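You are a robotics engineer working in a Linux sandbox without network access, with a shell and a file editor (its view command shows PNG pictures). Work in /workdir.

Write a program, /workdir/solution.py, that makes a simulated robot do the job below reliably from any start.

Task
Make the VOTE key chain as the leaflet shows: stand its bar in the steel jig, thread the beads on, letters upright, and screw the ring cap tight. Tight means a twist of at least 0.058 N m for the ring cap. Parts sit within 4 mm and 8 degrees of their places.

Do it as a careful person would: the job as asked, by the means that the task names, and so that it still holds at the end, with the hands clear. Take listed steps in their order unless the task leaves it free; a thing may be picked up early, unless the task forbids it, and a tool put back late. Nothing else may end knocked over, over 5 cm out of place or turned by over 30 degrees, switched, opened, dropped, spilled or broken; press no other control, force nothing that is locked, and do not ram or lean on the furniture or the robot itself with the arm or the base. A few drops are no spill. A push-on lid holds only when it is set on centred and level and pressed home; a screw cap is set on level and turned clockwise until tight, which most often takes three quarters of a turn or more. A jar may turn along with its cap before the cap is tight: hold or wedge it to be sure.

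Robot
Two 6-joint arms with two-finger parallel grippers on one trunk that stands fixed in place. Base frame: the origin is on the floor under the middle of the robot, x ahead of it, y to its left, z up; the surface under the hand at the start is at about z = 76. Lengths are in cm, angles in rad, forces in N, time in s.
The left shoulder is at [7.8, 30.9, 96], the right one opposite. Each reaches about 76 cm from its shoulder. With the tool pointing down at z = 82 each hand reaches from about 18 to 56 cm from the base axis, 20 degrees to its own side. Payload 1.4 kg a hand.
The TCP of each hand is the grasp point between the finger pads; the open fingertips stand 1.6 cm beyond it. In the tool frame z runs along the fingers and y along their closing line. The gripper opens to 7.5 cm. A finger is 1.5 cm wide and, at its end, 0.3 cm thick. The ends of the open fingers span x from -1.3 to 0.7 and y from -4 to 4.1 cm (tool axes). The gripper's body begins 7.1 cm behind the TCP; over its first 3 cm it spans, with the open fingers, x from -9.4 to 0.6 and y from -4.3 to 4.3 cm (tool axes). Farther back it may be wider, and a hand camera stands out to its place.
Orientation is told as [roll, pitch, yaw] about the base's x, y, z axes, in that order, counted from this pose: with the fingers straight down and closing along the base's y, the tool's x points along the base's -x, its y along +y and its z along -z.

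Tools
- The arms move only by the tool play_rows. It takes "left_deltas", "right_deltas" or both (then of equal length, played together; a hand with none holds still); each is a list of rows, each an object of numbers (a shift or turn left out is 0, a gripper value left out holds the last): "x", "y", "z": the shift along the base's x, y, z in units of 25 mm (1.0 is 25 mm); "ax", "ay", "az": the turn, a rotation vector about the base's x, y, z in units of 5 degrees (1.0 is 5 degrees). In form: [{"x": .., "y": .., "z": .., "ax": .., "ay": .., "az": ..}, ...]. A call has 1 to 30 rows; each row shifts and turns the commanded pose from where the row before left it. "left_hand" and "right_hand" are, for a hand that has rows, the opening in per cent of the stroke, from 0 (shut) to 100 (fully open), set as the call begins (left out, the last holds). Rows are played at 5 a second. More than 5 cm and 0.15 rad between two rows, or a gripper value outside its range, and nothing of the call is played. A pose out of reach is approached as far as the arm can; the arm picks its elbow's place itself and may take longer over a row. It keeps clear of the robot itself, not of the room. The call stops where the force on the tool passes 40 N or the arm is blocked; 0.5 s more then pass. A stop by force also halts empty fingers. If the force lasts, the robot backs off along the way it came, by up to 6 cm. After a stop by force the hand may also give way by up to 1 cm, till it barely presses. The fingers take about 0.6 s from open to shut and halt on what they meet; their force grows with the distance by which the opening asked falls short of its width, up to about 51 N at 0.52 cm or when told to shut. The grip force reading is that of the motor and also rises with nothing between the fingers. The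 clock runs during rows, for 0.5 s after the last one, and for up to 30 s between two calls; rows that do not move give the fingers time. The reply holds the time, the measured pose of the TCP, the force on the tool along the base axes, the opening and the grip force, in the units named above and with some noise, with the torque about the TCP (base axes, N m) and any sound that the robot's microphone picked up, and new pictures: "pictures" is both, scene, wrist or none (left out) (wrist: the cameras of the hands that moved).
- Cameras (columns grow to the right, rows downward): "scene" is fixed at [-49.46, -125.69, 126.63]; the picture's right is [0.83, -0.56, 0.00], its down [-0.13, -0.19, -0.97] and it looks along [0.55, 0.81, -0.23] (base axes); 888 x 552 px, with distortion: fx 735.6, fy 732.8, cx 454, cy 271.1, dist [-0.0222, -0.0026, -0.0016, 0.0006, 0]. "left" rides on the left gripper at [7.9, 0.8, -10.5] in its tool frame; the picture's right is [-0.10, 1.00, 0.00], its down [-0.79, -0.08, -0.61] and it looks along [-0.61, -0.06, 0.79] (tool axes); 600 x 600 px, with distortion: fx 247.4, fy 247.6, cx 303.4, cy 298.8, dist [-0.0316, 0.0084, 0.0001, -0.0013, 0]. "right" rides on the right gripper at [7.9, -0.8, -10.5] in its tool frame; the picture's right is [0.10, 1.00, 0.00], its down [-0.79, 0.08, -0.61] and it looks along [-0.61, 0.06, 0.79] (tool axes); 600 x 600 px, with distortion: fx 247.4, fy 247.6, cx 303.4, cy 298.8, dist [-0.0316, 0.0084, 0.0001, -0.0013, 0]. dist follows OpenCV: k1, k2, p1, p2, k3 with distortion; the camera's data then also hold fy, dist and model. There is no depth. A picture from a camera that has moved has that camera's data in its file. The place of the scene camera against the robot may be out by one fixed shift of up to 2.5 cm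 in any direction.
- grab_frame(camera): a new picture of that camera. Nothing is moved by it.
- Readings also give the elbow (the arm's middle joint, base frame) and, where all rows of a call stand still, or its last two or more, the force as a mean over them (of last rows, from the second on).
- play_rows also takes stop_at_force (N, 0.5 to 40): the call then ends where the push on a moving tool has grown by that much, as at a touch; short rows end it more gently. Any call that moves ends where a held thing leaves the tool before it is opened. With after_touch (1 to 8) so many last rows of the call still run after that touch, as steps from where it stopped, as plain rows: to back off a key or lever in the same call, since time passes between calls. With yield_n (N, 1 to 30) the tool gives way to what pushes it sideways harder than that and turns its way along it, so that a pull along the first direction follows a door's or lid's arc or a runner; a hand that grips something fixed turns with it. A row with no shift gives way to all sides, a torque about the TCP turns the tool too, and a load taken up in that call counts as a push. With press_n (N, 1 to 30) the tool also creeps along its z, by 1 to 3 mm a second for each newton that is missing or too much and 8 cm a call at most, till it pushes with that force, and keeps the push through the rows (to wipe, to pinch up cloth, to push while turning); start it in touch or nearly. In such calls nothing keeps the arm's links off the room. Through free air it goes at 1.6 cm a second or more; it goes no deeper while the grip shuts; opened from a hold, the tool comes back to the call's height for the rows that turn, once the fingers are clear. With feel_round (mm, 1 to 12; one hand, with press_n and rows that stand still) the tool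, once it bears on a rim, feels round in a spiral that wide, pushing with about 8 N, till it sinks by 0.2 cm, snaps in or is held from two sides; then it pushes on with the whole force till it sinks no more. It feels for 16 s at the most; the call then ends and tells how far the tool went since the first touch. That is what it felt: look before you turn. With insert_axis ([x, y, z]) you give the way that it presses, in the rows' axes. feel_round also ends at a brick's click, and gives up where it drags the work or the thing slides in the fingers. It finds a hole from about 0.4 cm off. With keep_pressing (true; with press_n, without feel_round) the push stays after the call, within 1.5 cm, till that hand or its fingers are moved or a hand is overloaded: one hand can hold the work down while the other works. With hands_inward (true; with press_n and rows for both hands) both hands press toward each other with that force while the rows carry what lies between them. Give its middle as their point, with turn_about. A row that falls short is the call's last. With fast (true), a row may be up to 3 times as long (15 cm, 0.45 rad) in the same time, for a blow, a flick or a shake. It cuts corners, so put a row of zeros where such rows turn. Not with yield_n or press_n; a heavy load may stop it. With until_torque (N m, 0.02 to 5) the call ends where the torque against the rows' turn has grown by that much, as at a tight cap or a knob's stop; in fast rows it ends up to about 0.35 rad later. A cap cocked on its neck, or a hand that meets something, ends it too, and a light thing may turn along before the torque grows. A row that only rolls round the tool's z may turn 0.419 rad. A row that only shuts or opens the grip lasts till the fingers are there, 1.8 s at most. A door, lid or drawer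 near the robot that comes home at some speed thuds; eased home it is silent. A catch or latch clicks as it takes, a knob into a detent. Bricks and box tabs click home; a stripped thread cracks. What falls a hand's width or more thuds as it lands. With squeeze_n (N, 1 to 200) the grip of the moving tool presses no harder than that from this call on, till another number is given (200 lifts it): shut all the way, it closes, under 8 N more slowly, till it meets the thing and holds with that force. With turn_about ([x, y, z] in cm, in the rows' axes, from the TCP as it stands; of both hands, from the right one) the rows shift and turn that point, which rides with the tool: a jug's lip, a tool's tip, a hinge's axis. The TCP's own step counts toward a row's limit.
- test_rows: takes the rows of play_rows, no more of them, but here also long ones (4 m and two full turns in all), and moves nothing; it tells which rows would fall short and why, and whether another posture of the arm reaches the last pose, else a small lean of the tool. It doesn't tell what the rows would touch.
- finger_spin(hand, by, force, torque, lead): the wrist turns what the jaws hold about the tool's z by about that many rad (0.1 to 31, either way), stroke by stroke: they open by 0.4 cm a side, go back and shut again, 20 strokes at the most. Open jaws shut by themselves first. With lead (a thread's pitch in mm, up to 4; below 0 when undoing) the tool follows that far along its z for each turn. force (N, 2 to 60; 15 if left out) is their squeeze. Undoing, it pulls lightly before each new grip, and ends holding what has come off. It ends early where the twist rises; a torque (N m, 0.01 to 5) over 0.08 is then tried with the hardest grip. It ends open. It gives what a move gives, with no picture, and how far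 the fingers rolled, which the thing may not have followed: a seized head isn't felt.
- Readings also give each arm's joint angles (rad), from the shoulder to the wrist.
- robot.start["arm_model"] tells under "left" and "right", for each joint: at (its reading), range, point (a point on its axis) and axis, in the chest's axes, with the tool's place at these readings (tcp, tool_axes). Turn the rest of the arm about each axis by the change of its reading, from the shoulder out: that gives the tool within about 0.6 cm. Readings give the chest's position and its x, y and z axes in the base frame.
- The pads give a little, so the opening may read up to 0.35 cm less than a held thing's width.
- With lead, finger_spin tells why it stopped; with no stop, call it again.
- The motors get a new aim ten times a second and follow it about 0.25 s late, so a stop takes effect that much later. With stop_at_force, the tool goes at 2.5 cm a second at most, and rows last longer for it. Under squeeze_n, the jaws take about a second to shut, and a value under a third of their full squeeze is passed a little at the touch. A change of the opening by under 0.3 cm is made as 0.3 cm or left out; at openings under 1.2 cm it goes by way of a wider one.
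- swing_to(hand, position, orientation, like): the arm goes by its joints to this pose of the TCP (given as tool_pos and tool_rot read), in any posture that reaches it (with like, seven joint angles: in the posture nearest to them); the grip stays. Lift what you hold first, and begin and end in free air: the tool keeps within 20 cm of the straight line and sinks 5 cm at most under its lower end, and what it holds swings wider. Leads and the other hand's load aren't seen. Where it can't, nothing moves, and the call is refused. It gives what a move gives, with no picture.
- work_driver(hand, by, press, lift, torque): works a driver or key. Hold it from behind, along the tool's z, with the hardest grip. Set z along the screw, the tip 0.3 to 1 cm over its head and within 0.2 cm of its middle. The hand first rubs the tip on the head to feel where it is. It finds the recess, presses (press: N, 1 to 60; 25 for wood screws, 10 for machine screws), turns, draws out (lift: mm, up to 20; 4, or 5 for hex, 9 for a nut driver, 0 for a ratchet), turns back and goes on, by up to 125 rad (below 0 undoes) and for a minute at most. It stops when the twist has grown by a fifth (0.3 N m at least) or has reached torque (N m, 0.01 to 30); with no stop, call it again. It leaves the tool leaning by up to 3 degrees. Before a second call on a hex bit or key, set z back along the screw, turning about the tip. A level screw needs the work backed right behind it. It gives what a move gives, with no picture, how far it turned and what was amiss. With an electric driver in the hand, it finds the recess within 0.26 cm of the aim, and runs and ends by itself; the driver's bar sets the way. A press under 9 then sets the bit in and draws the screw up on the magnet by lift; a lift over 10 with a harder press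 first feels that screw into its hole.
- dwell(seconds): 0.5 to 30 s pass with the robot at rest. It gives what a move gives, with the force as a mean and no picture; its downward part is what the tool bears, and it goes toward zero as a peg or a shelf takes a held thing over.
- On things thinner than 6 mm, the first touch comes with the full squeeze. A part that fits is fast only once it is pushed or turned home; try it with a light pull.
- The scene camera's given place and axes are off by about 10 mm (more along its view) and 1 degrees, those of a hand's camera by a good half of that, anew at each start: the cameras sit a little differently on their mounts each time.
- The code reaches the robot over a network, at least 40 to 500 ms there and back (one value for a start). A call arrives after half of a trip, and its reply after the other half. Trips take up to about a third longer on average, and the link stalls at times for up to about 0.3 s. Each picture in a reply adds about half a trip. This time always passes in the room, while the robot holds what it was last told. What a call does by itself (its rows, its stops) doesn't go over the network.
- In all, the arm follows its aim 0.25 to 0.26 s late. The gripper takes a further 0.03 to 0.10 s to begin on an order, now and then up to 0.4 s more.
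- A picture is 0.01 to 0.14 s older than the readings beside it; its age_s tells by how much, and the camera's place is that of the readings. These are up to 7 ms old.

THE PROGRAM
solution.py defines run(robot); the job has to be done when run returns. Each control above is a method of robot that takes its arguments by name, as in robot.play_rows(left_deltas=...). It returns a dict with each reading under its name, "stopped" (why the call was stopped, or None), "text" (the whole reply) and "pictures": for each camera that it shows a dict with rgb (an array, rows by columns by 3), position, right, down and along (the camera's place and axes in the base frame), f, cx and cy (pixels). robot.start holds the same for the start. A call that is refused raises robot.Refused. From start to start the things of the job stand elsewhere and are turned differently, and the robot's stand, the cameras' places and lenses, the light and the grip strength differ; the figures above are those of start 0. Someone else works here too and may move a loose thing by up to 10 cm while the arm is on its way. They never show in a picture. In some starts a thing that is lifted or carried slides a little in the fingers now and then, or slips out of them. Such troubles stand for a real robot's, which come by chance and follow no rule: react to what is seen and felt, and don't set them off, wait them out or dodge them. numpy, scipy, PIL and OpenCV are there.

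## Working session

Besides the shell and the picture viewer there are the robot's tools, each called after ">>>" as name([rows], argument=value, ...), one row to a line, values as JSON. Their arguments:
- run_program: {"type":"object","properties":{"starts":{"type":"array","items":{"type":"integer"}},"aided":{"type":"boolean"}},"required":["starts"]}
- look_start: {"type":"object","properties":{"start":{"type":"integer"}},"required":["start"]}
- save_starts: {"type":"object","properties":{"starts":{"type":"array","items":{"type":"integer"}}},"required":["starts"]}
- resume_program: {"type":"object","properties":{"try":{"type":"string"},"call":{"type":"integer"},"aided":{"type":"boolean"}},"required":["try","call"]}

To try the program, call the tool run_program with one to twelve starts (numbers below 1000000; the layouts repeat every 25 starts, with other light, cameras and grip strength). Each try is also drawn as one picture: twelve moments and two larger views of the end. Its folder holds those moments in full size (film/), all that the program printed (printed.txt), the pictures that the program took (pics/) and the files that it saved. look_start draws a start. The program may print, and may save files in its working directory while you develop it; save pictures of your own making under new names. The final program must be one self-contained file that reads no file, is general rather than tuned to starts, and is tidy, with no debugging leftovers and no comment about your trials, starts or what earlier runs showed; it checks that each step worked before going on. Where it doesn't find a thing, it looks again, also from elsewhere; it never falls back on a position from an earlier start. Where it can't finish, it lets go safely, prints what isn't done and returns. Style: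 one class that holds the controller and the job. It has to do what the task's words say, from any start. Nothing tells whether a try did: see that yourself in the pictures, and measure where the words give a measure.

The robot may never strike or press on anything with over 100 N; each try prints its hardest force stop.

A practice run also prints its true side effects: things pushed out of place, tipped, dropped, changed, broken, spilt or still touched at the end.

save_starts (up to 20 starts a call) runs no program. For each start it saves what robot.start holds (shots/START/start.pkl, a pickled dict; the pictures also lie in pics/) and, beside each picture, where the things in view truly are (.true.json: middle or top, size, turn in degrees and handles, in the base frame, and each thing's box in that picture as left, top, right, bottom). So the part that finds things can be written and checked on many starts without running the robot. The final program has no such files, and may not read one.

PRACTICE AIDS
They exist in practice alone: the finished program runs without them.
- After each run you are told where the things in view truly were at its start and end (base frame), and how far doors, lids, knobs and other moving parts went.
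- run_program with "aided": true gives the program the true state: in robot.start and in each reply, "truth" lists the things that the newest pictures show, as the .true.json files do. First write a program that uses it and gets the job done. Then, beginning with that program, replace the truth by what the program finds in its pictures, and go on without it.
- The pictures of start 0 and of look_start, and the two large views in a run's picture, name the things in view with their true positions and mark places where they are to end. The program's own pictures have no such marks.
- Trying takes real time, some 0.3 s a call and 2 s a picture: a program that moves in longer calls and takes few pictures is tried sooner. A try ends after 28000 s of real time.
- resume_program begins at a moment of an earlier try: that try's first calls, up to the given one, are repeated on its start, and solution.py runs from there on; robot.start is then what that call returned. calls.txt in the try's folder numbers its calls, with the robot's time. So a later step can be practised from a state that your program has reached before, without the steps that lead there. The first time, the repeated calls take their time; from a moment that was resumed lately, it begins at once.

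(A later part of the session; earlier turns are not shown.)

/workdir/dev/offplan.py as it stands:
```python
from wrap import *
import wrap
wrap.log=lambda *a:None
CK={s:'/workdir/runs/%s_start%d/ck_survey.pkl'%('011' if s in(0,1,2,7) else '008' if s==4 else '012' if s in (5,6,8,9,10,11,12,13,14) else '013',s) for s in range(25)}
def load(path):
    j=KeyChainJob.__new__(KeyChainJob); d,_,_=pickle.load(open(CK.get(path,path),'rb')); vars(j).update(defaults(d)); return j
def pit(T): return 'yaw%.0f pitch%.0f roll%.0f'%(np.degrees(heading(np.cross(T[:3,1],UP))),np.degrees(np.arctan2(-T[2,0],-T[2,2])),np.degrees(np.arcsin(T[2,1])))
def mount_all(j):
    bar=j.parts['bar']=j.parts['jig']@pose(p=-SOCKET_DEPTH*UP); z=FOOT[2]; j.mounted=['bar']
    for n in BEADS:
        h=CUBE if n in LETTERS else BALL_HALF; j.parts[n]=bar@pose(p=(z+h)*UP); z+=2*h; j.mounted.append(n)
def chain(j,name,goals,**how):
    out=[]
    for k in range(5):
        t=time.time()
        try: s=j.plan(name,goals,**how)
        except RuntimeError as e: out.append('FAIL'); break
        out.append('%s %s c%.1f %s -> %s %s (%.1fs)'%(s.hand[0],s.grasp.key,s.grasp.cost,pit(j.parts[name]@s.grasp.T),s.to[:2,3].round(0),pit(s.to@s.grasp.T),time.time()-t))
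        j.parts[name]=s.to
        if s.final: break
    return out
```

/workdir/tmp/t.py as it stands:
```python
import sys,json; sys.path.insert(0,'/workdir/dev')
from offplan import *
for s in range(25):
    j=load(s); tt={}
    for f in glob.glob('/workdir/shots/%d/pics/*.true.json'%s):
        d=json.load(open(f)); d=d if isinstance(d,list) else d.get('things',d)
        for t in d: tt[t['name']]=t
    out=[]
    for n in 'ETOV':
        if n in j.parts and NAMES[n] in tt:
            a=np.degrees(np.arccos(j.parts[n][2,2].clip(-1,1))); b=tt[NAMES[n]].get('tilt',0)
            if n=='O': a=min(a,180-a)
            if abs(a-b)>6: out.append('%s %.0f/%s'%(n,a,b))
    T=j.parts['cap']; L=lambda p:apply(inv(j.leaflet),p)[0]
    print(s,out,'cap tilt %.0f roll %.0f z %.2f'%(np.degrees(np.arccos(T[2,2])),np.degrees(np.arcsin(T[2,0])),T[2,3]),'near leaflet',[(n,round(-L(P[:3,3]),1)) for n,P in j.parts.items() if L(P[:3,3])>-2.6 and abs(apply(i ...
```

```bash
cd /workdir; cat dev/p6.py dev/p7.py
```

```text
    # ------------------------------------------------------------ planning

    def effort(self, hand, T, opening, boxes, rise):
        """How awkward it is for a hand to come down onto T from that far over it; None where it can't."""
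        slack = self.slack(hand, T)
        if slack < 0.04 or (slack := min(slack, self.slack(hand, shifted(T, rise * UP)))) < 0.04:
            return None
        centres, radii = hand_balls(hand, T, opening)
        if (floor := clearance(centres, radii, boxes[:2])) < -0.1 or (gap := clearance(centres, radii, boxes[2:], 2.0)) < -0.1:
            return None
        low = clearance(centres + 0.5 * UP, radii, boxes[:2])
        grazing = 40 * (max(0.02 - floor, 0.0) + max(0.1 - gap, 0.0))
        pitch = np.arctan2(-T[2, 0], -T[2, 2])
        posture = min(1.5 * (pitch - 0.4) ** 2, 2.0) + 4 * T[2, 1] ** 2
        return 0.08 / slack + 0.25 / max(gap, 0.1) + 0.3 / max(low, 0.1) + grazing + posture

    def holds_at(self, name, T, keys, boxes, rise, plain=True, known=None):
        """For each of these pairs of hand and kind of hold, the cost and the grasp that take or leave a part at T best."""
        found, known = {}, {} if known is None else known
        for option in grasps_for(kind_of(name)):
            up = T[2, :3] @ option.T[:3, :3]
            if up[2] > 0.2 or abs(up[1]) > 0.6 or (plain and option.cost):
                continue
            for key in keys.intersection(itertools.product(HANDS, [option.key])):
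                extra, tool = option.cost + 4.0 * self.setbacks[name, key], T @ option.T
                if key in found and found[key][0] < extra + 2.0:
                    continue
                mark = (key[0], option.opening, (tool[:3].round(2) + 0.0).tobytes())
                if mark not in known:
                    known[mark] = self.effort(key[0], tool, option.opening, boxes, rise)
                if known[mark] is not None and known[mark] + extra < found.get(key, (np.inf,))[0]:
                    found[key] = (known[mark] + extra, option)
        return found

    def spots(self, name):
        """Free places to put a part down: handy for the right hand, for the left, for both, and near the part."""
        reach = norm(corners_of(name), axis=1).max() if name in ("bar", "cap") else 0.0
        places = [np.r_[x, y, TABLE] for x, y, room in self.bare if room >= 2.5 + 0.4 * reach]
        places += [apply(self.board, (x, 0.0, 0.0)) for x in (-6.0, -3.0, 0.2, 3.4, 6.6, 9.8) if reach < 6]
        boxes = self.obstacles([name])
        boxes = boxes[2:5] + boxes[5 + len(PEGS):]
        gaps = np.array([min(clearance(place[None] + UP, 0.0, boxes), 7.0) for place in places])
        places, gaps = np.array(places)[gaps > 2.6 + 0.4 * reach], gaps[gaps > 2.6 + 0.4 * reach]
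        far = {hand: np.abs(norm(places[:, :2] - shoulder(hand)[:2], axis=1) - 35) for hand in HANDS}
        near = norm(places - self.parts[name][:3, 3], axis=1)
        costs = (far["right"] + 0.1 * near, far["left"] + 0.3 * near, np.maximum(*far.values()), far["right"] + near)
        return [places[k] for k in {int(np.argmin(cost - 1.5 * gaps)) for cost in costs}]

    def plan(self, name, goals, top, keys):
        """The next move that brings a part down from the height top to a goal (pose, cost) in one of these holds.

        It names a hand, its grasp, where to take the part and whether that is the goal or a rest on the way.
        """
        boxes, onward, known = self.obstacles([name]), {}, {}
        for T, extra in goals:
            for key, (cost, option) in self.holds_at(name, T, keys, boxes, top - T[2, 3]).items():
                if cost + extra < onward.get(key, (np.inf,))[0]:
                    onward[key] = (cost + extra, T, option, True)
        first = {(hand, load.grasp.key): (0.0, load.grasp) for hand, load in self.load.items() if load is not None}
        first = first or self.holds_at(name, self.parts[name], holds_of(name), boxes, hover_for(name), False)

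        def best(holds):
            return min([(cost + onward[key][0], key) for key, (cost, _) in holds.items() if key in onward],
                       default=(np.inf, None))

        for useful, enough in ((set(first) | set(onward), 7.5), (holds_of(name), 18.0)):
            if best(first)[0] < enough:
                break
            rests = [shifted(T, spot) for spot in self.spots(name) for T in rests_for(kind_of(name))]
            rests = [(T, self.holds_at(name, T, useful, boxes, hover_for(name), True, known)) for T in rests]
            for T, holds in rests * 3:
                rest_cost = best(holds)[0] + 3.0
                for key, (cost, option) in holds.items():
                    if cost + rest_cost < onward.get(key, (np.inf,))[0]:
                        onward[key] = (cost + rest_cost, T, option, False)
        key = best(first)[1]
        if key is None:
            raise RuntimeError("no way to take the %s" % name)
        (_, T, there, final), here = onward[key], first[key][1]
        return Record(key=key, grasp=here, to=pose(T[:3, :3] @ there.T[:3, :3] @ here.T[:3, :3].T, T[:3, 3]), final=final)

    # ------------------------------------------------------------ taking and leaving parts

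    def holds(self, hand):
        """Whether the fingers stand as wide as their load is."""
        width = self.load[hand].grasp.width
        return max(width - 0.45, 0.4 * width) < self.width(hand) < width + 0.3

    def held_pose(self, hand):
        return self.tool(hand) @ self.load[hand].T

    def carrying(self, hand, T):
        """The tool's pose that has the held part at T."""
        return T @ inv(self.load[hand].T)

    def see_load(self, hand, views):
        """Corrects the held part's pose in the hand, where it may have slid, by views that have to show it there."""
        load, tool = self.load[hand], self.tool(hand)
        turn = {"bar": (0.008, 0.015, 0.008), "round": (0.02, 0.04, 0.02)}.get(kind_of(load.name), (0.015, 0.04, 0.015))
        look = functools.partial(fit, model_of(load.name), views, tool @ load.T, axes=tool[:3, :3], pivot=load.grasp.point)
        T, score = look(sway=turn + (0.08, 0.06, 0.08), blurs=(0.1, 0.05), trust=0.03)
        slid, slid_score = look(sway=(turn[0], 0.2, turn[2], 0.3, 0.06, 0.3), trust=0.03)
        if slid_score > score + 0.06:
            T, score = slid, slid_score
        if not self.holds(hand) or score < 0.18:
            raise RuntimeError("the %s isn't in the fingers as it should be" % load.name)
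        load.T = inv(tool) @ T
        self.parts[load.name] = T

    def take_hold(self, name, hand, option):
        """Comes down onto a part from the height where its camera checks it, and shuts the fingers on it."""
        self.slide(hand, shifted(self.parts[name] @ option.T, 2.0 * UP), step=0.7)
        self.confirm(name, [self.snap(hand)])
        goal = self.parts[name] @ option.T
        self.lower(hand, goal, 1.6, 0.4)
        if norm(between(self.tool(hand), goal)[3:]) > 0.15:
            self.lower(hand, goal)
        self.grip(hand, 0.0, squeeze_n=SQUEEZE)
        T = inv(self.tool(hand)) @ self.parts[name]
        self.load[hand] = Record(name=name, grasp=option, seat=None, T=shifted(T, [0.0, -apply(T, option.point)[1], 0.0]))
        if not self.holds(hand):
            self.let_go(hand)
            raise RuntimeError("the fingers missed the %s" % name)

    def pick(self, name, hand, option):
        hover = hover_for(name) * UP
        self.travel(hand, shifted(self.parts[name] @ option.T, hover), option.opening)
        self.confirm(name, [self.snap(hand)])
        self.slide(hand, shifted(self.parts[name] @ option.T, hover - 0.5 * UP))
        self.take_hold(name, hand, option)
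        self.slide(hand, shifted(self.tool(hand), 3.0 * UP))
        self.see_load(hand, [self.snap(hand)])

    def let_go(self, hand, T=None):
        """Opens the fingers, leaving their load at T or where it is, and draws them off."""
        load = self.load[hand]
        self.parts[load.name], self.load[hand] = self.held_pose(hand) if T is None else T, None
        self.grip(hand, max(load.grasp.width, self.width(hand)) + min(load.grasp.opening - load.grasp.width, 0.9))
        self.withdraw(hand)

    def put_down(self, hand, T):
        self.travel(hand, shifted(self.carrying(hand, T), 3.0 * UP))
        self.slide(hand, shifted(self.carrying(hand, T), 1.5 * UP))
        self.see_load(hand, [self.snap(hand)])
        self.lower(hand, self.carrying(hand, T), 1.2)
        self.let_go(hand, T)

    def set_aside(self, hand):
        name = self.load[hand].name
        goals = [(shifted(T, spot), 0.0) for spot in self.spots(name) for T in rests_for(kind_of(name))]
        self.put_down(hand, self.plan(name, goals, TABLE + 5.0, holds_of(name)).to)

    def fetch(self, name, goals, top, hands=HANDS[:1]):
        """Gets a part into a hand, held so that it can come down onto one of the goals; tells the hand and the goal."""
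        for _ in range(6):
            if name not in self.parts:
                raise RuntimeError("the %s is not to be found" % name)
            step = self.plan(name, goals, top, holds_of(name, hands, ("holes", "wire")))
            hand, self.attempt = step.key[0], (name, step.key)
            if self.load[hand] is None:
                self.pick(name, hand, step.grasp)
            if step.final:
                return hand, step.to
            self.put_down(hand, step.to)
            self.find_again(name)
        raise RuntimeError("the %s could not be turned the right way" % name)

    # ------------------------------------------------------------ working at the jig

    def post_observer(self, hand, target, working):
        """Stands the other hand where it sees target from the side, clear of this one at these poses."""
        balls = [thinned(*self.balls(hand, T, 3.0)) for T in working]
        keep_off = tuple(np.concatenate(part) for part in zip(*balls))
        eye = (working[0] @ self.eye(hand))[:3, 3]
        T = self.viewpoint(OTHER[hand], target, [eye], reach=15.0, slope=rad(25), apart=1.4, other=keep_off)[1]
        way = None if T is None else self.route(OTHER[hand], T, self.width(OTHER[hand]))
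        if way is None:
            self.park(OTHER[hand])
        else:
            self.move({OTHER[hand]: self.joint_path(OTHER[hand], way)})
        return way is not None

    def misplacement(self, view, mark, sway):
        """The shift that makes a view show a mark just where it is thought to be, or None if it doesn't show it."""
        place = apply(mark.T, mark.point)
        sight = unit(place - view.T[:3, 3])
        across = unit(np.cross(UP, sight))
        axes = np.c_[across, np.cross(sight, across), sight]
        found, score = fit(mark.model, [view], mark.T, (0.0, 0.0, 0.01, sway, 0.6 * sway, 0.0), axes,
                           (0.2, 0.1, 0.05)[sway < 0.2:], mark.point, 0.04)
        return place - apply(found, mark.point) if score > 0.22 else None

    def sight_load(self, hand, mark, watched):
        """Finds out where the held part truly is against a mark: by the hand's own camera, then from the side."""
        own = self.snap(hand)
        self.see_load(hand, [own])
        shift = self.misplacement(own, mark, 0.12 if hand == "right" or self.bias[hand].any() else 0.25)
        if shift is None:
            raise RuntimeError("the jig is no longer where it was")
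        self.bias[hand], own.T = self.bias[hand] + shift, shifted(own.T, shift)
        if watched and (shift := self.misplacement(side := self.snap(OTHER[hand]), mark, 0.25)) is not None:
            side.T, load, held = shifted(side.T, shift), self.load[hand], self.held_pose(hand)
            depth = turn_onto(UP, apply(held, load.grasp.point) - own.T[:3, 3])
            seen, score = fit(model_of(load.name), [side], held, (0.0, 0.0, 0.0, 0.0, 0.0, 0.15), depth, (0.15, 0.08), trust=0.03)
            if score > 0.2:
                shift = seen[:3, 3] - held[:3, 3]
                self.bias[hand], own.T = self.bias[hand] + shift, shifted(own.T, shift)
                self.see_load(hand, [own, side])

    def feed(self, hand, mouth, end, mark, push, least, within):
        """Lines the held part up over mouth, its pose where it meets its mate, and gets it in by least or more."""
        name = self.load[hand].name
        over, standing = (shifted(mouth, rise * UP) for rise in (APPROACH, STANDOFF))
        self.travel(hand, self.carrying(hand, over))
        self.load[hand].seat = end if name == "bar" else pose(end[:3, :3], apply(self.parts["bar"], seat_height(name) * UP))
        watched = self.post_observer(hand, apply(mark.T, mark.point) + 0.5 * UP,
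                                     [self.carrying(hand, T) for T in (standing, over, end)])
        for _ in range(3):
            self.slide(hand, self.carrying(hand, over), self.carrying(hand, standing), step=0.4)
            for _ in range(4):
                self.sight_load(hand, mark, watched)
                off = between(self.held_pose(hand), standing)
                if norm(off[3:5]) < within and abs(off[5]) < 0.35 and norm(off[:3]) < rad(3):
                    break
                self.lower(hand, self.carrying(hand, standing))
            self.lower(hand, self.carrying(hand, shifted(mouth, -push * UP)), push + STANDOFF - 0.1, 0.2)
            if self.held_pose(hand)[2, 3] < mouth[2, 3] - least:
                self.placed = len(self.mounted) + 1
                return watched
        self.slide(hand, self.carrying(hand, over))
        raise RuntimeError("the %s won't go into place" % name)

    def leave(self, hand, watched):
        """Lets the held part go into its seat and checks that it is there."""
        name = self.load[hand].name
        self.let_go(hand, self.load[hand].seat)
        if not self.check_seated(name, [self.snap(eye) for eye in [hand] + [OTHER[hand]] * watched]):
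            raise RuntimeError("the %s is not to be seen in its place" % name)

    def check_seated(self, name, views):
        """Counts a part as mounted if these views, or else new ones, show it in its seat, and notes its turn there."""
        seat = self.parts[name]
        model = functools.partial(bar_model, SOCKET_DEPTH) if name == "bar" else model_of(name)
        turns = {"cube": np.arange(-30, 46, 15), "cap": np.arange(-75, 91, 15)}.get(kind_of(name), [0])
        for _ in range(2):
            if len(views) > 1:
                options = best_of(model, views, seat[:3, 3], [seat[:3, :3] @ rz(rad(turn)) for turn in turns],
                                  grid_of(0.15, 0.15), 0.12, 2, reach=14.0 if name == "bar" else 5.0)
                T, score = best_fit(model, views, options, sway=(0.01, 0.01, 0.12, 0.12, 0.12, 0.15), trust=0.03)
                if score > 0.25 and norm(T[:3, 3] - seat[:3, 3]) < 0.5:
                    if len(turns) > 1:
                        self.parts[name] = seat @ pose(rz(heading((inv(seat) @ T)[:3, 0])))
                    self.mounted.append(name)
                    return True
            views = self.inspect(seat[:3, 3] + 2.0 * UP * (name == "bar"), 3, reach=14.0, slope=rad(30), apart=1.0)
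        return False

    def bar_tip(self):
        """The bar's tip as a mark to line parts up with."""
        below = BEADS[:len(self.mounted) - 1]
        covered = max([BAR_LENGTH - 5.0] + [seat_height(name) + half_height(name) for name in below])
        return Record(model=functools.partial(bar_model, FOOT[2], covered=covered), T=self.parts["bar"], point=BAR_LENGTH * UP)

    # ------------------------------------------------------------ the steps of the job

    def stand_bar(self):
        jig = self.parts["jig"]
        goals = [(jig @ pose(rz(yaw), -SOCKET_DEPTH * UP), 0.0) for yaw in YAWS[::6]]
        hand, end = self.fetch("bar", goals, jig[2, 3] + APPROACH)
        socket = Record(model=jig_model, T=jig, point=np.zeros(3))
        watched = self.feed(hand, shifted(end, SOCKET_DEPTH * UP), end, socket, SOCKET_DEPTH, SOCKET_DEPTH - 0.5, 0.07)
        self.leave(hand, watched)

    def thread(self, name):
        """Leads a bead down the bar, letter upright and square with the jig, as far as the hand has room."""
        bar, lowest, mouth = self.parts["bar"], seat_height(name) + 0.25, BAR_LENGTH + half_height(name)
        sides = CUBE_SIDES[:1] if name in ("V", "T", "E") else CUBE_SIDES[:2]
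        turns = [rz(yaw) @ side for side in sides for yaw in (YAWS[::6] if name in LETTERS else YAWS)]
        drops = [drop for drop in (0.0, 1.5, 3.0) if drop == 0 or lowest + drop < mouth - 4.0]
        goals = [(bar @ pose(R, (lowest + drop) * UP), drop * (1.0 if name in LETTERS else 0.6)) for R in turns for drop in drops]
        hand, end = self.fetch(name, goals, bar[2, 3] + mouth + APPROACH)
        watched = self.feed(hand, pose(end[:3, :3], apply(bar, mouth * UP)), end, self.bar_tip(), 1.1, 0.6, 0.1)
        self.slide(hand, self.carrying(hand, end), step=0.4)
        self.leave(hand, watched)

    def square_up(self, name):
        """Turns the topmost cube square with the jig, if it has come down askew."""
        T, boxes = self.parts[name], self.obstacles([name])
        skew = wrap(heading(T[:3, 0]) - heading(self.parts["bar"][:3, 0]), np.pi / 2)
        if abs(skew) < rad(4.5):
            return
        square = pose(rz(-skew) @ T[:3, :3], T[:3, 3])
        holds = self.holds_at(name, T, holds_of(name, ["right"]), boxes, HOVER)
        for _, option in sorted(holds.values(), key=lambda hold: hold[0]):
            if self.effort("right", square @ option.T, option.opening, boxes, HOVER) is not None:
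                self.travel("right", shifted(T @ option.T, HOVER * UP), option.opening)
                self.take_hold(name, "right", option)
                self.mounted.pop()
                self.load["right"].seat = square
                self.slide("right", self.carrying("right", pose(square[:3, :3], self.parts[name][:3, 3] + 0.1 * UP)))
                return self.leave("right", False)

    def set_cap(self):
        """Sets the cap on the bar's tip, where it rests by itself."""
        bar = self.parts["bar"]
        goals = [(bar @ pose(rz(yaw), (BAR_LENGTH - 0.35) * UP), 0.0) for yaw in YAWS]
        hand, end = self.fetch("cap", goals, bar[2, 3] + BAR_LENGTH + APPROACH, HANDS)
        mouth = pose(end[:3, :3], apply(bar, BAR_LENGTH * UP))
        self.leave(hand, self.feed(hand, mouth, end, self.bar_tip(), CAP_MOUTH + 0.15, 0.25, 0.1))

    def longest_stroke(self):
        """The grasp on the ring from which the right hand turns the cap best, and by how many degrees."""
        cap, boxes, found = self.parts["cap"], self.obstacles(["cap"]), []
        for option in grasps_for("cap"):
            if "ring" in option.key[0] and (cost := self.effort("right", cap @ option.T, option.opening, boxes, 3.5)):
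                def reaches(turn):
                    T = cap @ pose(rz(-rad(turn))) @ option.T
                    return (min(self.slack("right", T), self.slack("right", shifted(T, 2.5 * UP))) > 0.03
                            and self.room("right", T, option.opening, boxes) > 0.8)

                arc = max(itertools.takewhile(reaches, range(0, 181, 10)), default=0)
                found.append((arc - 5 * cost - 25 * (option.key[0] == "ring edges"), arc, option))
        _, arc, option = max(found, key=lambda stroke: stroke[0] if stroke[1] >= 20 else -np.inf, default=(0, 0, None))
        if arc < 20:
            raise RuntimeError("the cap can't be turned where the jig stands")
        return option, arc

    def twist(self, cap, start, end):
        """Turns the held cap clockwise from start to end degrees beyond that pose; tells where the torque stopped it."""
        stops = [self.carrying("right", cap @ pose(rz(-rad(turn)), -0.2 * UP)) for turn in np.arange(start + 5, end + 1, 5)]
        why = self.play({"right": self.line_path("right", stops, 0.5)}, until_torque=TWIST)
        if why and "torque" not in why:
            raise RuntimeError("a turn was cut short: %s" % why)
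        return np.degrees(wrap(-heading((inv(cap) @ self.held_pose("right"))[:3, 0]) - np.pi / 2)) + 90 if why else None

    def screw_cap(self):
        """Screws the cap down stroke by stroke, until it twice refuses to turn on."""
        self.park("left")
        for _ in range(40):
            option, arc = self.longest_stroke()
            cap = self.parts["cap"]
            self.attempt = ("cap", ("right", option.key))
            self.travel("right", shifted(cap @ option.T, 3.5 * UP), option.opening)
            self.take_hold("cap", "right", option)
            cap = pose(rz(heading(self.parts["cap"][:3, 0])), cap[:3, 3])
            self.load["right"].T, self.load["right"].seat = inv(option.T), cap
            stop = self.twist(cap, 0, arc)
            if stop is not None and stop < arc - 20:
                again = self.twist(cap, stop, arc)
                self.tight = again is not None and again < stop + 15
                stop = again
            turn = rad(arc if stop is None else stop)
            self.turned += turn
            depth = min(PITCH * self.turned / (2 * np.pi), THREAD)
            self.let_go("right", pose(cap[:3, :3] @ rz(-turn), apply(self.parts["bar"], (seat_height("cap") - depth) * UP)))
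            if self.tight:
                return
        raise RuntimeError("the cap doesn't get tight")

    # ------------------------------------------------------------ the whole job

    def work(self):
        self.survey()
        for name in ORDER[len(self.mounted):]:
            if name == "bar":
                self.stand_bar()
            elif name == "cap":
                self.set_cap()
            else:
                self.thread(name)
            if name in LETTERS:
                self.square_up(name)
        self.screw_cap()

    def recover(self):
        """After a trouble, lets go of what is on the jig or lost, and gets both hands into free air."""
        self.setbacks[self.attempt] += 1
        self.attempt, self.mounted = None, self.mounted[:len(ORDER) - 1]
        for hand, load in self.load.items():
            if load is None:
                continue
            if load.seat is not None and (load.name in ORDER[:self.placed] or not self.holds(hand)):
                self.placed = ORDER.index(load.name) + 1
                self.let_go(hand, pose(self.held_pose(hand)[:3, :3], load.seat[:3, 3]))
            elif not self.holds(hand):
                self.load[hand] = None
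                del self.parts[load.name]
            else:
                load.seat = None
        for hand in HANDS * (self.leaflet is not None):
            if self.room(hand, self.tool(hand), self.width(hand), self.obstacles()) < 1.5:
                self.withdraw(hand)

    def stand_clear(self):
        for hand in HANDS * (self.leaflet is not None):
            if self.load[hand] is not None:
                self.set_aside(hand)
            self.park(hand)

    def tried(self, step):
        """Whether a step ran to its end."""
        try:
            step()
        except (RuntimeError, self.robot.Refused) as trouble:
            print("Trouble: %s." % trouble)
            return False
        return True

    def run(self):
        for _ in range(8):
            if self.tried(self.work):
                break
            self.tried(self.recover)
        self.tried(self.stand_clear)
        left = ["put on the " + name for name in ORDER[len(self.mounted):]] + ["tighten the cap"] * (not self.tight)
        print("Not done: %s." % ", ".join(left) if left else "The key chain is made and its cap is tight.")


def run(robot):
    KeyChainJob(robot).run()
```

```bash
cd /workdir; cat dev/wrap.py dev/replay.py dev/lg.sh dev/ov.py /tmp/t.py; cat solution.py
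```

```text
import os; os.environ['OMP_NUM_THREADS']='1'; os.environ['OPENBLAS_NUM_THREADS']='1'
import sys,time,pickle,traceback,glob; sys.path.insert(0,'/workdir/dev')
import main as M
from main import *
cv2.setNumThreads(1)
np.set_printoptions(suppress=True,precision=2,linewidth=200)
K6=np.array([57.3]*3+[1]*3)
NAMES={'V':'blue v bead','O':'silver o bead','T':'red t bead','E':'gold e bead','round':'round bead','cap':'ring cap','jig':'beading jig','bar':'key chain bar'}
S=Record(calls=0,depth=0,t=0,truth=[],all={},ov=0,draw=False,f=None,snaps=0,ck=False,job=None)
def log(*a):
    if S.f is None: S.f=open('log.txt','a')
    print('%4d %6.1f c%5.1f'%(S.calls,S.t,time.process_time()),'  '*S.depth,*a,file=S.f,flush=True)
def draw(v,model,T,half,n=200,c=None,T0=None):
    c=T[:3,3] if c is None else c
    d=unit(c-v.T[:3,3]); r=unit(np.cross(d,UP)); dn=np.cross(d,r); g=np.linspace(-half,half,n)
    im=cv2.remap(v.rgb,project(v,c+g[None,:,None]*r+g[:,None,None]*dn).astype(np.float32),None,cv2.INTER_CUBIC)
    for TT,col in ((T0,(255,0,255)),(T,(0,255,0))):
      if model and TT is not None:
        rows=model(apply(inv(TT),v.T[:3,3])); L=(apply(TT,rows[:,:3])-v.T[:3,3])@np.array([r,dn,d]).T
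        uv=(L[:,:2]/L[:,2:]*norm(c-v.T[:3,3])+half)/(2*half)*(n-1)
        for p in uv[::2 if col[0] else 1]:
            if abs(p).max()<3000: cv2.circle(im,tuple(np.int32(p*16)),10,col,-1,cv2.LINE_AA,4)
    return im
def mname(m): return getattr(m,'__name__',None) or m.func.__name__+str(m.args)
_fit=M.fit
def fit_logged(model,views,T,*a,**k):
    R,s=_fit(model,views,T,*a,**k)
    if S.draw and sys._getframe(1).f_code.co_name not in('<listcomp>','<genexpr>','search','best_fit','find_jig'):
        p=model(apply(inv(R),views[0].T[:3,3]))[:,:3]; mid=(p.min(0)+p.max(0))/2; half=norm(p-mid,axis=1).max()+0.7
        S.ov+=1; ims=[draw(v,model,R,half,220,apply(R,mid),T) for v in views[:3]]
        im=np.ascontiguousarray(np.hstack(ims)); cv2.putText(im,'%d %.2f'%(S.ov,s),(3,14),0,0.5,(255,120,0),1,cv2.LINE_AA)
        cv2.imwrite('ov%03d.jpg'%S.ov,im[:,:,::-1],[cv2.IMWRITE_JPEG_QUALITY,92])
        log('fit ov%d'%S.ov,mname(model),''.join(v.hand[0] for v in views),'s=%.2f'%s,'turn',between(T,R)[:3]*57.3,'shift',apply(R,mid)-apply(T,mid))
    return R,s
M.fit=fit_logged
class Proxy:
    def __init__(s,robot): s.r=robot; s.start=robot.start; s.Refused=robot.Refused; s.note(robot.start)
    def note(s,r):
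        S.t=r.get('time_s',S.t)
        if r.get('truth'):
            S.truth=[t for t in r['truth'] if 'centre' in t]
            for t in S.truth: S.all[t['name'],tuple(np.round(np.array(t['centre'][:2])/2))]=t
    def __getattr__(s,n):
        f=getattr(s.r,n)
        def g(**k):
            r=f(**k); S.calls+=1; s.note(r)
            if n!='grab_frame':
                h='left' if 'left_deltas' in k and 'right_deltas' not in k else k.get('hand','right')
                if S.draw or r.get('stopped'): log('>',n[:4],h[0],len(k.get(h+'_deltas',[])),{a:(round(b,2) if isinstance(b,float) else b) for a,b in k.items() if 'deltas' not in a} or '','p',np.array(r[h+'_tool_pos']),'F',np.array(r[h+'_wrist_force']),'M',np.array(r[h+'_ft_torque']),'w',r[h+'_width'],r[h+'_finger_force'],r.get('stopped') or '',[l for l in r['text'].split('\n') if 'sound' in l or 'hear' in l] or '')
            elif S.draw: log('>snap',k['camera'])
            return r
        return g
def tr(name):
    return [t for t in S.truth if t['name']==NAMES[name.split()[-1]]]
def trs(*names): return ' | '.join('%s %s y%s t%s'%(n,np.array(t['centre']),t.get('yaw'),t.get('tilt')) for n in names for t in tr(n))
def brief(x):
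    if isinstance(x,np.ndarray):
        if x.shape==(4,4): return '[%s z%s]'%(x[:3,3],x[:3,2])
        return str(x) if x.size<7 else 'arr'
    if isinstance(x,(list,tuple)): return '(%s)'%','.join(map(brief,x)) if len(x)<4 else 'list%d'%len(x)
    if isinstance(x,Record): return '{%s}'%' '.join('%s=%s'%(k,brief(v)) for k,v in vars(x).items() if k in('hand','key','grasp','to','final','opening','name','cost'))
    if isinstance(x,set): return "set"
    if isinstance(x,float): return '%.2f'%x
    return mname(x) if callable(x) else str(x)
QUIET={'eye','joints','tool_at','tool','joints_to_read','slack','width','play','joint_path','line_path','obstacles','is_held','room','other_balls','effort','holds_at','held_pose','carrying','snap','slide','tiles','travel','route','viewpoint','anchored','settle','grip','spots','try_travel','move','shift_views','backward','lower','inspect','balls','holds','bar_tip','tried','run','work'}
def wrapm(n,f):
    def g(self,*a,**k):
        log(n,*map(brief,a)); S.depth+=1
        if n=='survey': S.draw=False
        try: r=f(self,*a,**k)
        except Exception as e:
            if S.depth==1: log('!!',repr(e),'@','>'.join(x.name for x in traceback.extract_tb(e.__traceback__) if x.name!='g')); S.draw=True
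            raise
        finally: S.depth-=1
        if r is not None and r is not True: log(' =',n,brief(r))
        if n in('see_load','confirm') and S.truth:
            nm=self.load[a[0]].name if n=='see_load' else a[0]
            log('   truth',belief(self,nm,self.parts[nm]),'|',belief(self,'bar',self.parts['bar']) if self.mounted else '')
        if n=='survey':
            r0=compare(self); S.draw=True
        if n in('survey','thread','stand_bar','set_cap') and S.ck: save(self,n+str(len(self.mounted))+'_%d'%S.calls)
        if n in('thread','stand_bar','set_cap','screw_cap','square_up') and S.truth: log('   TRUTH',' | '.join(belief(self,m,self.parts[m]) for m in ['jig']+self.mounted))
        return r
    return g
for n,f in list(vars(KeyChainJob).items()):
    if callable(f) and not n.startswith('_') and n not in QUIET: setattr(KeyChainJob,n,wrapm(n,f))
def gauge(j):
    tb=[t for k,t in S.all.items() if k[0]=='bead board']
    if not tb: return None
    tb=tb[0]; dy=wrap(heading(j.board[:3,0])-rad(tb['yaw']),np.pi)
    return pose(rz(dy),j.board[:3,3]*[1,1,0])@pose(p=-np.array(tb['centre'])*[1,1,0])
def mid(n,T): return apply(T,{'bar':(0,0,6.4),'cap':(0,0,2.15),'jig':(0,0,-1.1)}.get(n,(0,0,0)))
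def belief(j,n,T):
    if getattr(j,'G',None) is None or not tr(n): return ''
    t=min(tr(n),key=lambda t:norm(mid(n,T)-apply(j.G,t['centre'])))
    return '%s%s y%s t%s err%s dyaw%.0f tilt%.0f'%(n,np.array(t['centre']),t.get('yaw'),t.get('tilt'),np.round((mid(n,T)-apply(j.G,t['centre']))*10,1),np.degrees(wrap(heading(T[:3,0])-heading(j.G[:3,0])-rad(t.get('yaw') or 0),np.pi/2)),np.degrees(np.arccos(min(1,T[2,2]))))
_snap=KeyChainJob.snap
def snap(self,hand):
    v=_snap(self,hand)
    if S.draw:
        d=dict(vars(v)); d['rgb']=cv2.imencode('.png',v.rgb,[cv2.IMWRITE_PNG_COMPRESSION,1])[1]; d['clear']=cv2.imencode('.png',v.clear)[1]
        pickle.dump(dict(view=d,truth=S.truth,G=getattr(self,'G',None),parts=self.parts,load=self.load,tools={h:self.tool(h) for h in HANDS},widths={h:self.width(h) for h in HANDS},mounted=self.mounted),open('v%04d.pkl'%S.calls,'wb'))
    return v
KeyChainJob.snap=snap
def save(j,tag):
    d={k:v for k,v in vars(j).items() if k not in('robot','views','pairs','high')}
    d['reply']={k:v for k,v in d['reply'].items() if k!='pictures'}
    pickle.dump((d,S.calls,S.ov),open('ck_%s.pkl'%tag,'wb')); log('CHECKPOINT',tag,'call',S.calls)
def defaults(d):
    d.setdefault('mounted',[]); d.setdefault('lead',{h:np.zeros(3) for h in HANDS}); d.setdefault('calibrated',True)
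    return dict(dict(bias={h:np.zeros(3) for h in HANDS},placed=len(d['mounted']),turned=0.0,tight=False,attempt=None,setbacks=collections.Counter(),random=np.random.default_rng(0)),**d)
def restore(robot,path):
    j=KeyChainJob.__new__(KeyChainJob); d,S.calls,ov=pickle.load(open(path,'rb')); vars(j).update(defaults(d)); j.views=[]; j.pairs=[]; j.high=[]
    j.robot=Proxy(robot); S.job=j; S.ck=S.draw=True
    if 'right_tool_pos' in robot.start: j.reply=robot.start
    return j
def fresh(robot):
    S.ck=True
    S.job=KeyChainJob(Proxy(robot)); return S.job
def compare(j):
    tb=[t for k,t in S.all.items() if k[0]=='bead board']
    if not tb: return
    tb=tb[0]; dy=wrap(heading(j.board[:3,0])-rad(tb['yaw']),np.pi)
    G=pose(rz(dy),j.board[:3,3]*[1,1,0])@pose(p=-np.array(tb['centre'])*[1,1,0]); out=[]
    for n,T in j.parts.items():
        c=apply(T,{'bar':(0,0,6.4),'cap':(0,0,2.15),'jig':(0,0,-1.1)}.get(n,(0,0,0)))
        e=min((c-apply(G,t['centre']) for k,t in S.all.items() if k[0]==NAMES[n.split()[-1]]),key=norm,default=np.full(3,9.))
        out.append('%s %s'%(n,np.round(e*10).astype(int)))
    j.G=G; log('ERR mm',' '.join(out)); return ' '.join(out)
def guarded(f):
    def run(robot):
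        try: f(robot)
        except Exception: log(traceback.format_exc()); print(traceback.format_exc()[-400:])
        print('calls',S.calls,'t %.0f cpu %.0f'%(S.t,time.process_time()))
    return run
# rebuilds a run's first survey from its pictures (cached in tmp/map_RUN.pkl) and loads its dumped views
from offplan import *
import json,wrap as W
def pic(run,name):
    f='/workdir/runs/%s/pics/%s'%(run,name); d=json.load(open(f+'.json')); d['rgb']=cv2.imread(f+'.png')[:,:,::-1].copy(); return d
def rebuild(run):
    c='/workdir/tmp/map_%s.pkl'%run
    if os.path.exists(c):
        j=KeyChainJob.__new__(KeyChainJob); vars(j).update(pickle.load(open(c,'rb'))); return j
    ck=glob.glob('/workdir/runs/%s/ck_survey0_*.pkl'%run)[0]; j=load(ck); n=int(ck.split('_')[-1][:-4]); old=j.board; G=j.G
    views=[]
    for f in sorted(glob.glob('/workdir/runs/%s/pics/*.json'%run)):
        name=os.path.basename(f)[:-5]; k,h=name.split('_')[:2]
        if 0<int(k)<=n+1 and h in HANDS:
            p=pic(run,name); q=joints_for(camera_pose(p)@inv(j.mount[h]),h)
            views.append(Record(hand=h,rgb=p['rgb'],lens=j.lens[h],q=q,mount=j.mount[h],T=j.tool_at(h,q)@j.eye(h),clear=hand_mask(j.lens[h],j.eye(h),7.5,j.size)))
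    j.high,j.views,j.pairs=views[:14],[],[]
    j.take_in(views,(4,3,2,1.5,1,0.7,0.5,0.5))
    D=old@inv(j.board); j.level=D@j.level; j.shift_views(D); j.board=old
    pickle.dump(vars(j),open(c,'wb')); return j
def dumps(run):
    for f in sorted(glob.glob('/workdir/runs/%s/v0*.pkl'%run)):
        d=pickle.load(open(f,'rb')); v=Record(**d['view']); v.rgb=cv2.imdecode(v.rgb,1); v.clear=cv2.imdecode(v.clear,0); d['view']=v; d['call']=int(f[-8:-4]); yield Record(**d)
def truth_of(d,name,T):
    ts=[t for t in d.truth if t['name']==NAMES[name.split()[-1]]]
    return min(ts,key=lambda t:norm(mid(name,T)-apply(d.G,t['centre'])),default=None)
# lg.sh RUN : outline of a log
grep -v 'snap\|misplacement\|see_load\|> play\|fit ov\|sight_load\|withdraw\|CHECKP\|let_go\|confirm\|post_obs\|park\|take_hold\|leave\|identify\|look_for\|take_in\|map_bench\|scan\|close_views\| plan \|fetch\|check_seated' /workdir/runs/$1/log.txt | sed 's/ c *[0-9.]*  */ /; s/| bar\[.*//; s/ z\[[^]]*\]//g; s/opening=//; s/  */ /g' | cut -c1-${2:-150}
import sys,glob,cv2,numpy as np
# ov.py RUN a b [RUN a b ...] -> tmp/a.jpg
ims=[]; A=sys.argv[1:]
for k in range(0,len(A),3):
    for i in range(int(A[k+1]),int(A[k+2])+1):
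        f='/workdir/runs/%s/ov%03d.jpg'%(A[k],i); im=cv2.imread(f) if glob.glob(f) else None
        if im is not None: ims+=[im[:,x:x+220] for x in range(0,im.shape[1],220)]
cols=min(6,len(ims))
while len(ims)%cols: ims.append(np.zeros_like(ims[0]))
cv2.imwrite('/workdir/tmp/a.jpg',np.vstack([np.hstack(ims[i:i+cols]) for i in range(0,len(ims),cols)]),[cv2.IMWRITE_JPEG_QUALITY,90])
from replay import *
def locate(j,view,spreads=(8,5,3,2,1.2,0.8,0.5,0.5)):
    view.features=find_features(view); T0=view.T
    pairs=[(k.T,*s) for k in j.views if (s:=match_features(view,k))]
    T=T0; noise=np.r_[rad([0.3]*3),[0.25]*3]
    for sp in spreads:
        H,g=np.diag(noise**-2),between(T0,T)/noise**2
        for K,a,b in pairs:
            m,sl=epipolar(T,K,a,b); bl,pu=robust_normal(m,sl[:,:6],sp); H+=bl; g+=pu
        T=nudged(T,-np.linalg.solve(H,g))
    m=np.concatenate([epipolar(T,K,a,b)[0] for K,a,b in pairs]+[[9]])
    return T,len(pairs),(abs(m)<0.7).sum(),len(m),np.sqrt(np.diag(np.linalg.inv(H)))
run=sys.argv[1]; j=rebuild(run)
for d in dumps(run):
    if d.call>int(sys.argv[2]): break
    v=d.view; t=time.time(); T0=v.T=j.tool_at(v.hand,v.q)@j.eye(v.hand); T,n,inl,tot,sd=locate(j,v); e=inv(j.eye(v.hand))
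    s=''; l=d.load[v.hand]
    if l is not None and (tt:=truth_of(d,l.name,d.tools[v.hand]@l.T)):
        c=apply(d.G,tt['centre']); s='%s inhand model %s loc %s'%(l.name,apply(inv(T0@e),c)*10,apply(inv(T@e),c)*10)
    print(d.call,v.hand[0],'z%.0f'%T[2,3],n,inl,tot,'d',(between(T0@e,T@e)*K6*[1,1,1,10,10,10]).round(1),'sd',(sd[3:]*10).round(1),s)
import sys; sys.path.insert(0,'/workdir/dev')
from wrap import *
@guarded
def run(robot):
    fresh(robot).run()
```

```bash
cd /workdir; ls runs | tail -30; for r in 019_start13 019_start1; do echo == $r; timeout 500 ./py /tmp/t.py $r 260 2>&1 | cut -c1-190; done
```

```text
012_start10
012_start11
012_start12
012_start13
012_start14
012_start3
012_start5
012_start6
012_start8
012_start9
013_start15
013_start16
013_start17
013_start18
013_start19
013_start20
013_start21
013_start22
013_start23
013_start24
013_start3
014_start7
015_start7
016_start7
017_start7
018_start7
019_start1
019_start13
019_start2
019_start5
== 019_start13
66 r z96 28 668 1287 d [ 0.  -0.1  0.  -0.5  1.1  0.8] sd [0.4 0.4 0.4] 
69 r z90 27 491 949 d [0.  0.  0.  0.4 1.  0.2] sd [0.3 0.3 0.3] 
73 r z91 27 543 1011 d [-0.   0.1 -0.   1.1 -0.  -1.4] sd [0.4 0.3 0.3] bar inhand model [ 3.8  -0.54 11.86] loc [ 3.68  0.   10.18]
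77 r z90 14 74 206 d [-0.1 -0.1 -0.1  0.8 -0.5  0.6] sd [1.  1.1 1. ] bar inhand model [ 1.56 -0.97 10.53] loc [ 2.16 -0.07 10.86]
78 l z86 27 336 771 d [-0.  -0.1 -0.1 -0.5 -0.4 -0.1] sd [0.8 0.6 0.8] 
80 r z90 9 45 135 d [-0.1 -0.1 -0.2  1.6 -1.5  0.2] sd [1.3 1.4 1.1] bar inhand model [ 2.08 -2.02 10.54] loc [ 2.3   0.19 10.64]
81 l z86 24 334 730 d [ 0.  -0.  -0.1 -0.3 -0.3  0. ] sd [0.8 0.6 0.8] 
83 r z90 9 53 138 d [-0.  -0.2 -0.1  1.7 -1.   0.4] sd [1.2 1.4 1.2] bar inhand model [ 2.54 -2.05 10.19] loc [ 3.24 -0.11 10.15]
84 l z86 27 308 748 d [ 0.  -0.  -0.2 -0.3 -0.1 -0. ] sd [0.8 0.7 0.9] 
88 r z88 8 109 174 d [-0.1 -0.   0.   0.  -0.4 -0.2] sd [1.3 1.4 2. ] 
89 l z86 26 356 801 d [ 0.  -0.1 -0.1 -0.4 -0.2 -0.3] sd [0.7 0.6 0.9] 
92 r z83 26 278 705 d [-0.   0.1  0.1 -0.4  0.2  0.3] sd [0.5 0.4 0.6] 
95 r z81 24 201 535 d [ 0.1  0.   0.1 -0.3  1.1 -0.1] sd [0.7 0.4 0.6] 
181 l z90 27 54 489 d [ 0.  -0.1  0.1  0.6  0.1  0.1] sd [0.8 0.7 0.7] 
184 l z88 18 22 307 d [-0.  -0.   0.   0.6 -0.3 -0.2] sd [1.4 1.2 1.6] 
188 l z88 18 31 317 d [-0.  -0.1  0.  -0.2 -0.2  0.6] sd [1.1 0.9 1. ] first round inhand model [ 4.15 -0.19 12.04] loc [ 4.61 -0.1  12.51]
192 l z88 25 418 708 d [-0.   0.1 -0.1  0.  -0.2 -0.1] sd [1.  0.8 0.4] first round inhand model [ 2.42  2.83 12.96] loc [ 2.44  3.06 12.9 ]
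197 l z85 25 472 847 d [ 0.   0.1 -0.  -0.3  0.4 -1.4] sd [0.6 0.8 0.6] 
199 l z85 27 190 601 d [ 0.1 -0.1 -0.  -0.8 -0.4 -1.4] sd [1.  0.4 0.5] 
201 l z85 12 140 307 d [ 0.1 -0.  -0.  -0.3  0.3 -0.2] sd [1.9 2.3 2. ] 
204 r z85 23 336 577 d [ 0.1  0.   0.   0.6  0.4 -0.2] sd [1.  1.1 1.1] 
207 r z82 22 223 430 d [ 0.   0.  -0.   0.5  0.1 -0.2] sd [1.3 1.2 1. ] 
212 r z83 22 312 544 d [ 0.   0.1 -0.   0.8  0.3 -0.4] sd [1.1 1.2 1.2] first round inhand model [ 5.45  2.36 12.82] loc [ 5.65  1.93 12.08]
216 r z95 29 415 781 d [ 0.  -0.1  0.  -0.4  0.9  0.8] sd [0.6 0.6 0.6] first round inhand model [ 5.55  2.79 11.52] loc [ 5.97  1.84 12.2 ]
217 l z97 28 222 804 d [ 0.1 -0.1  0.  -0.5 -0.  -0.3] sd [0.7 0.5 0.6] 
219 r z96 27 436 778 d [ 0.  -0.1  0.1 -0.5  0.9  0.7] sd [0.6 0.6 0.6] first round inhand model [ 5.99  2.56 11.1 ] loc [ 6.23  1.56 11.78]
220 l z97 26 220 759 d [ 0.1 -0.1  0.  -0.5  0.1 -0.3] sd [0.7 0.5 0.5] 
222 r z96 26 418 756 d [ 0.  -0.   0.1 -0.4  1.3  0.9] sd [0.6 0.6 0.6] first round inhand model [ 5.02  3.41 11.32] loc [ 5.54  2.05 12.05]
223 l z97 27 219 762 d [ 0.1 -0.1  0.  -0.4 -0.1 -0.5] sd [0.6 0.5 0.4] 
226 r z96 28 396 765 d [ 0.  -0.  -0.   0.1 -0.3  1.1] sd [0.6 0.6 0.5] first round inhand model [ 4.97  1.81 10.77] loc [ 5.71  2.11 11.59]
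227 l z97 27 233 794 d [ 0.1 -0.1 -0.  -0.3  0.1 -0.5] sd [0.6 0.5 0.5] 
229 r z95 25 402 698 d [ 0.  -0.  -0.2  0.6 -1.   0.8] sd [0.6 0.6 0.6] first round inhand model [ 5.72  0.81 11.59] loc [ 6.55  1.93 11.95]
230 l z97 26 242 795 d [ 0.1 -0.1  0.  -0.2  0.1 -0.4] sd [0.6 0.5 0.5] 
232 r z96 27 414 732 d [ 0.   0.  -0.1  0.7 -0.9  1. ] sd [0.6 0.5 0.5] first round inhand model [ 4.87  0.34 12.11] loc [ 5.92  1.38 12.57]
233 l z97 28 231 762 d [ 0.  -0.1 -0.  -0.2  0.  -0.5] sd [0.6 0.5 0.5] 
235 r z95 26 365 683 d [-0.  -0.   0.  -0.3  0.5  0.4] sd [0.6 0.6 0.7] first round inhand model [ 5.47  2.3  11.35] loc [ 5.6   1.71 11.77]
236 l z97 28 235 762 d [ 0.  -0.1  0.  -0.3  0.1 -0.5] sd [0.6 0.5 0.5] 
239 r z96 23 321 609 d [ 0.  -0.1 -0.1 -0.2 -0.3  0.9] sd [0.4 0.6 0.7] first round inhand model [ 5.14  1.32 11.38] loc [ 5.55  1.56 12.16]
240 l z97 28 220 774 d [ 0.  -0.1  0.  -0.2  0.  -0.4] sd [0.7 0.5 0.5] 
242 r z96 28 370 736 d [ 0.1 -0.  -0.2  0.7 -1.2  0.8] sd [0.6 0.6 0.6] first round inhand model [ 4.67  0.37 11.15] loc [ 5.49  1.72 11.43]
243 l z97 28 218 809 d [ 0.1 -0.1  0.  -0.1  0.1 -0.3] sd [0.6 0.5 0.4] 
== 019_start1
66 r z97 28 971 1590 d [ 0.   0.   0.2 -0.6  0.8  0.4] sd [0.4 0.3 0.4] 
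69 r z91 24 734 1192 d [-0.   0.   0.1 -0.4  0.8  0.3] sd [0.3 0.2 0.3] 
73 r z92 27 707 1209 d [-0.   0.1  0.1 -0.4  0.5 -0.9] sd [0.3 0.3 0.3] bar inhand model [ 5.17  0.89 10.38] loc [4.59 0.21 9.63]
77 r z92 26 325 683 d [-0.  -0.   0.1  0.7  0.8  0.7] sd [0.5 0.6 0.5] bar inhand model [ 3.69 -0.68 10.5 ] loc [ 4.9  -0.92 10.63]
78 l z86 26 319 682 d [-0.  -0.1 -0.   0.4  0.2  0.1] sd [0.4 0.3 0.5] 
80 r z92 24 311 636 d [-0.  -0.   0.1  0.5  1.1  0.7] sd [0.5 0.6 0.5] bar inhand model [ 3.76 -0.21 10.26] loc [ 5.   -0.85 10.35]
81 l z86 25 325 683 d [-0.  -0.  -0.   0.7  0.2  0.1] sd [0.4 0.4 0.5] 
83 r z92 26 333 693 d [-0.  -0.   0.1  0.3  1.2  0.7] sd [0.5 0.6 0.5] bar inhand model [ 3.82 -0.21 11.02] loc [ 5.01 -1.   11.2 ]
84 l z86 25 344 726 d [-0.  -0.  -0.   0.4  0.1  0.1] sd [0.4 0.3 0.5] 
86 r z92 24 318 651 d [-0.  -0.  -0.   0.8  0.3  0.5] sd [0.5 0.6 0.5] bar inhand model [ 3.69 -1.26 10.95] loc [ 4.64 -0.99 11.  ]
87 l z86 27 347 784 d [-0.  -0.  -0.   0.6  0.2 -0. ] sd [0.4 0.4 0.5] 
92 r z90 22 193 457 d [-0.   0.   0.1  0.6  0.8 -0.2] sd [0.9 0.7 0.6] 
93 l z86 26 351 753 d [-0.  -0.  -0.   0.7  0.2 -0.1] sd [0.4 0.4 0.5] 
96 r z83 29 436 925 d [ 0.1  0.1 -0.   0.9 -1.2  0.7] sd [0.4 0.4 0.6] 
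99 r z80 27 320 708 d [ 0.   0.  -0.   0.9 -1.7  0.4] sd [0.5 0.6 0.9] 
104 r z76 20 203 449 d [ 0.1 -0.   0.   0.9 -0.9  0.1] sd [0.7 1.1 1. ] first round inhand model [ 3.38 -0.77 12.04] loc [ 3.74 -0.17 11.03]
108 r z94 29 645 1259 d [ 0.1 -0.2  0.1  0.5  0.5  0.6] sd [0.4 0.4 0.3] first round inhand model [ 3.17 -0.7  11.35] loc [ 4.06 -1.16 11.37]
109 l z97 22 184 475 d [ 0.   0.1  0.  -0.2 -0.3 -0.4] sd [0.8 0.8 0.7] 
111 r z94 29 641 1204 d [ 0.1 -0.1  0.   0.8  0.3  0.5] sd [0.5 0.5 0.5] first round inhand model [ 2.91 -0.85 11.64] loc [ 3.88 -0.98 11.46]
112 l z97 26 191 505 d [ 0.   0.1 -0.   0.2 -0.5 -0.6] sd [0.7 0.7 0.8] 
114 r z95 30 660 1216 d [ 0.1 -0.1 -0.   1.1 -0.7  0.8] sd [0.4 0.4 0.2] first round inhand model [ 3.25 -2.28 11.95] loc [ 4.49 -1.3  11.87]
115 l z97 23 185 491 d [ 0.   0.1  0.   0.2 -0.3 -0.6] sd [0.9 0.8 0.8] 
117 r z94 29 739 1302 d [ 0.2 -0.1 -0.1  1.4 -0.6  0.6] sd [0.5 0.4 0.5] first round inhand model [ 2.99 -2.12 12.06] loc [ 4.28 -1.21 11.56]
118 l z97 25 181 548 d [ 0.   0.  -0.   0.  -0.5 -0.6] sd [0.7 0.6 0.7] 
121 r z95 29 683 1222 d [ 0.1 -0.2  0.1  0.3  0.2  0.7] sd [0.5 0.5 0.5] first round inhand model [ 3.02 -1.56 11.17] loc [ 3.82 -1.68 11.43]
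122 l z97 24 196 509 d [ 0.   0.1 -0.   0.3 -0.5 -0.6] sd [0.8 0.8 0.7] 
124 r z94 28 666 1232 d [ 0.1 -0.1 -0.   1.  -0.4  0.6] sd [0.5 0.5 0.5] first round inhand model [ 2.39 -1.81 11.97] loc [ 3.46 -1.16 11.72]
125 l z97 28 196 561 d [ 0.   0.1  0.   0.2 -0.5 -0.8] sd [0.7 0.6 0.8] 
127 r z95 29 712 1298 d [ 0.1 -0.2  0.2  0.1  0.8  0.4] sd [0.5 0.4 0.5] first round inhand model [ 3.49 -0.08 11.1 ] loc [ 3.96 -0.8  11.31]
128 l z97 28 201 580 d [ 0.   0.1  0.   0.1 -0.3 -0.6] sd [0.8 0.9 0.7] 
130 r z95 28 646 1223 d [ 0.1 -0.2  0.1  0.2  0.8  0.1] sd [0.5 0.4 0.2] first round inhand model [ 3.55 -0.09 11.19] loc [ 3.92 -0.87 11.14]
131 l z97 24 189 538 d [ 0.   0.1  0.  -0.1 -0.3 -0.6] sd [0.8 0.8 0.8] 
135 r z97 30 605 1184 d [ 0.  -0.1  0.1  0.5 -0.1  0.5] sd [0.4 0.5 0.5] first round inhand model [ 3.2  -1.52 11.81] loc [ 3.84 -1.31 11.97]
136 l z97 28 213 577 d [-0.   0.1  0.  -0.1 -0.2 -0.6] sd [0.8 0.8 0.8] 
138 r z97 27 548 1042 d [-0.  -0.1  0.2 -0.2  0.9 -0.6] sd [0.5 0.6 0.5] first round inhand model [ 3.57 -0.38 12.08] loc [ 3.29 -1.37 11.61]
139 l z97 26 181 510 d [-0.   0.   0.  -0.2 -0.1 -0.6] sd [0.9 0.9 0.8] 
141 r z97 29 565 1136 d [ 0.  -0.   0.2  0.2  1.2  0.4] sd [0.4 0.5 0.5] first round inhand model [ 2.78  0.03 11.15] loc [ 3.34 -1.11 11.36]
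142 l z97 24 169 449 d [ 0.   0.1  0.  -0.1  0.  -0.4] sd [0.9 0.9 0.8] 
251 r z97 29 634 1145 d [ 0.1 -0.1  0.1  0.3  0.5  0.2] sd [0.5 0.5 0.5] first round inhand model [ 3.77 -0.52 11.07] loc [ 4.25 -0.94 11.07]
252 l z96 13 81 255 d [-0.   0.   0.1 -0.6  0.5 -2. ] sd [1.7 2.1 1.1] 
254 r z97 29 567 1120 d [ 0.  -0.   0.   0.9 -0.2  0.1] sd [0.5 0.6 0.6] first round inhand model [ 3.65 -1.08 11.4 ] loc [ 4.44 -0.73 11.07]
255 l z96 13 66 228 d [-0.   0.   0.  -0.7  0.6 -1.5] sd [1.6 2.1 1. ] 
257 r z97 29 583 1158 d [ 0.1 -0.1  0.   0.8 -0.6 -0.1] sd [0.4 0.5 0.5] first round inhand model [ 3.87 -1.9  10.91] loc [ 4.39 -1.22 10.45]
258 l z97 18 70 306 d [-0.   0.1  0.1 -0.6  0.3 -1.3] sd [1.5 1.9 1. ] 
260 r z97 30 554 1090 d [ 0.  -0.1  0.2 -0.1  0.7  0.1] sd [0.5 0.5 0.5] first round inhand model [ 3.95 -0.98 10.5 ] loc [ 4.04 -1.73 10.6 ]
```

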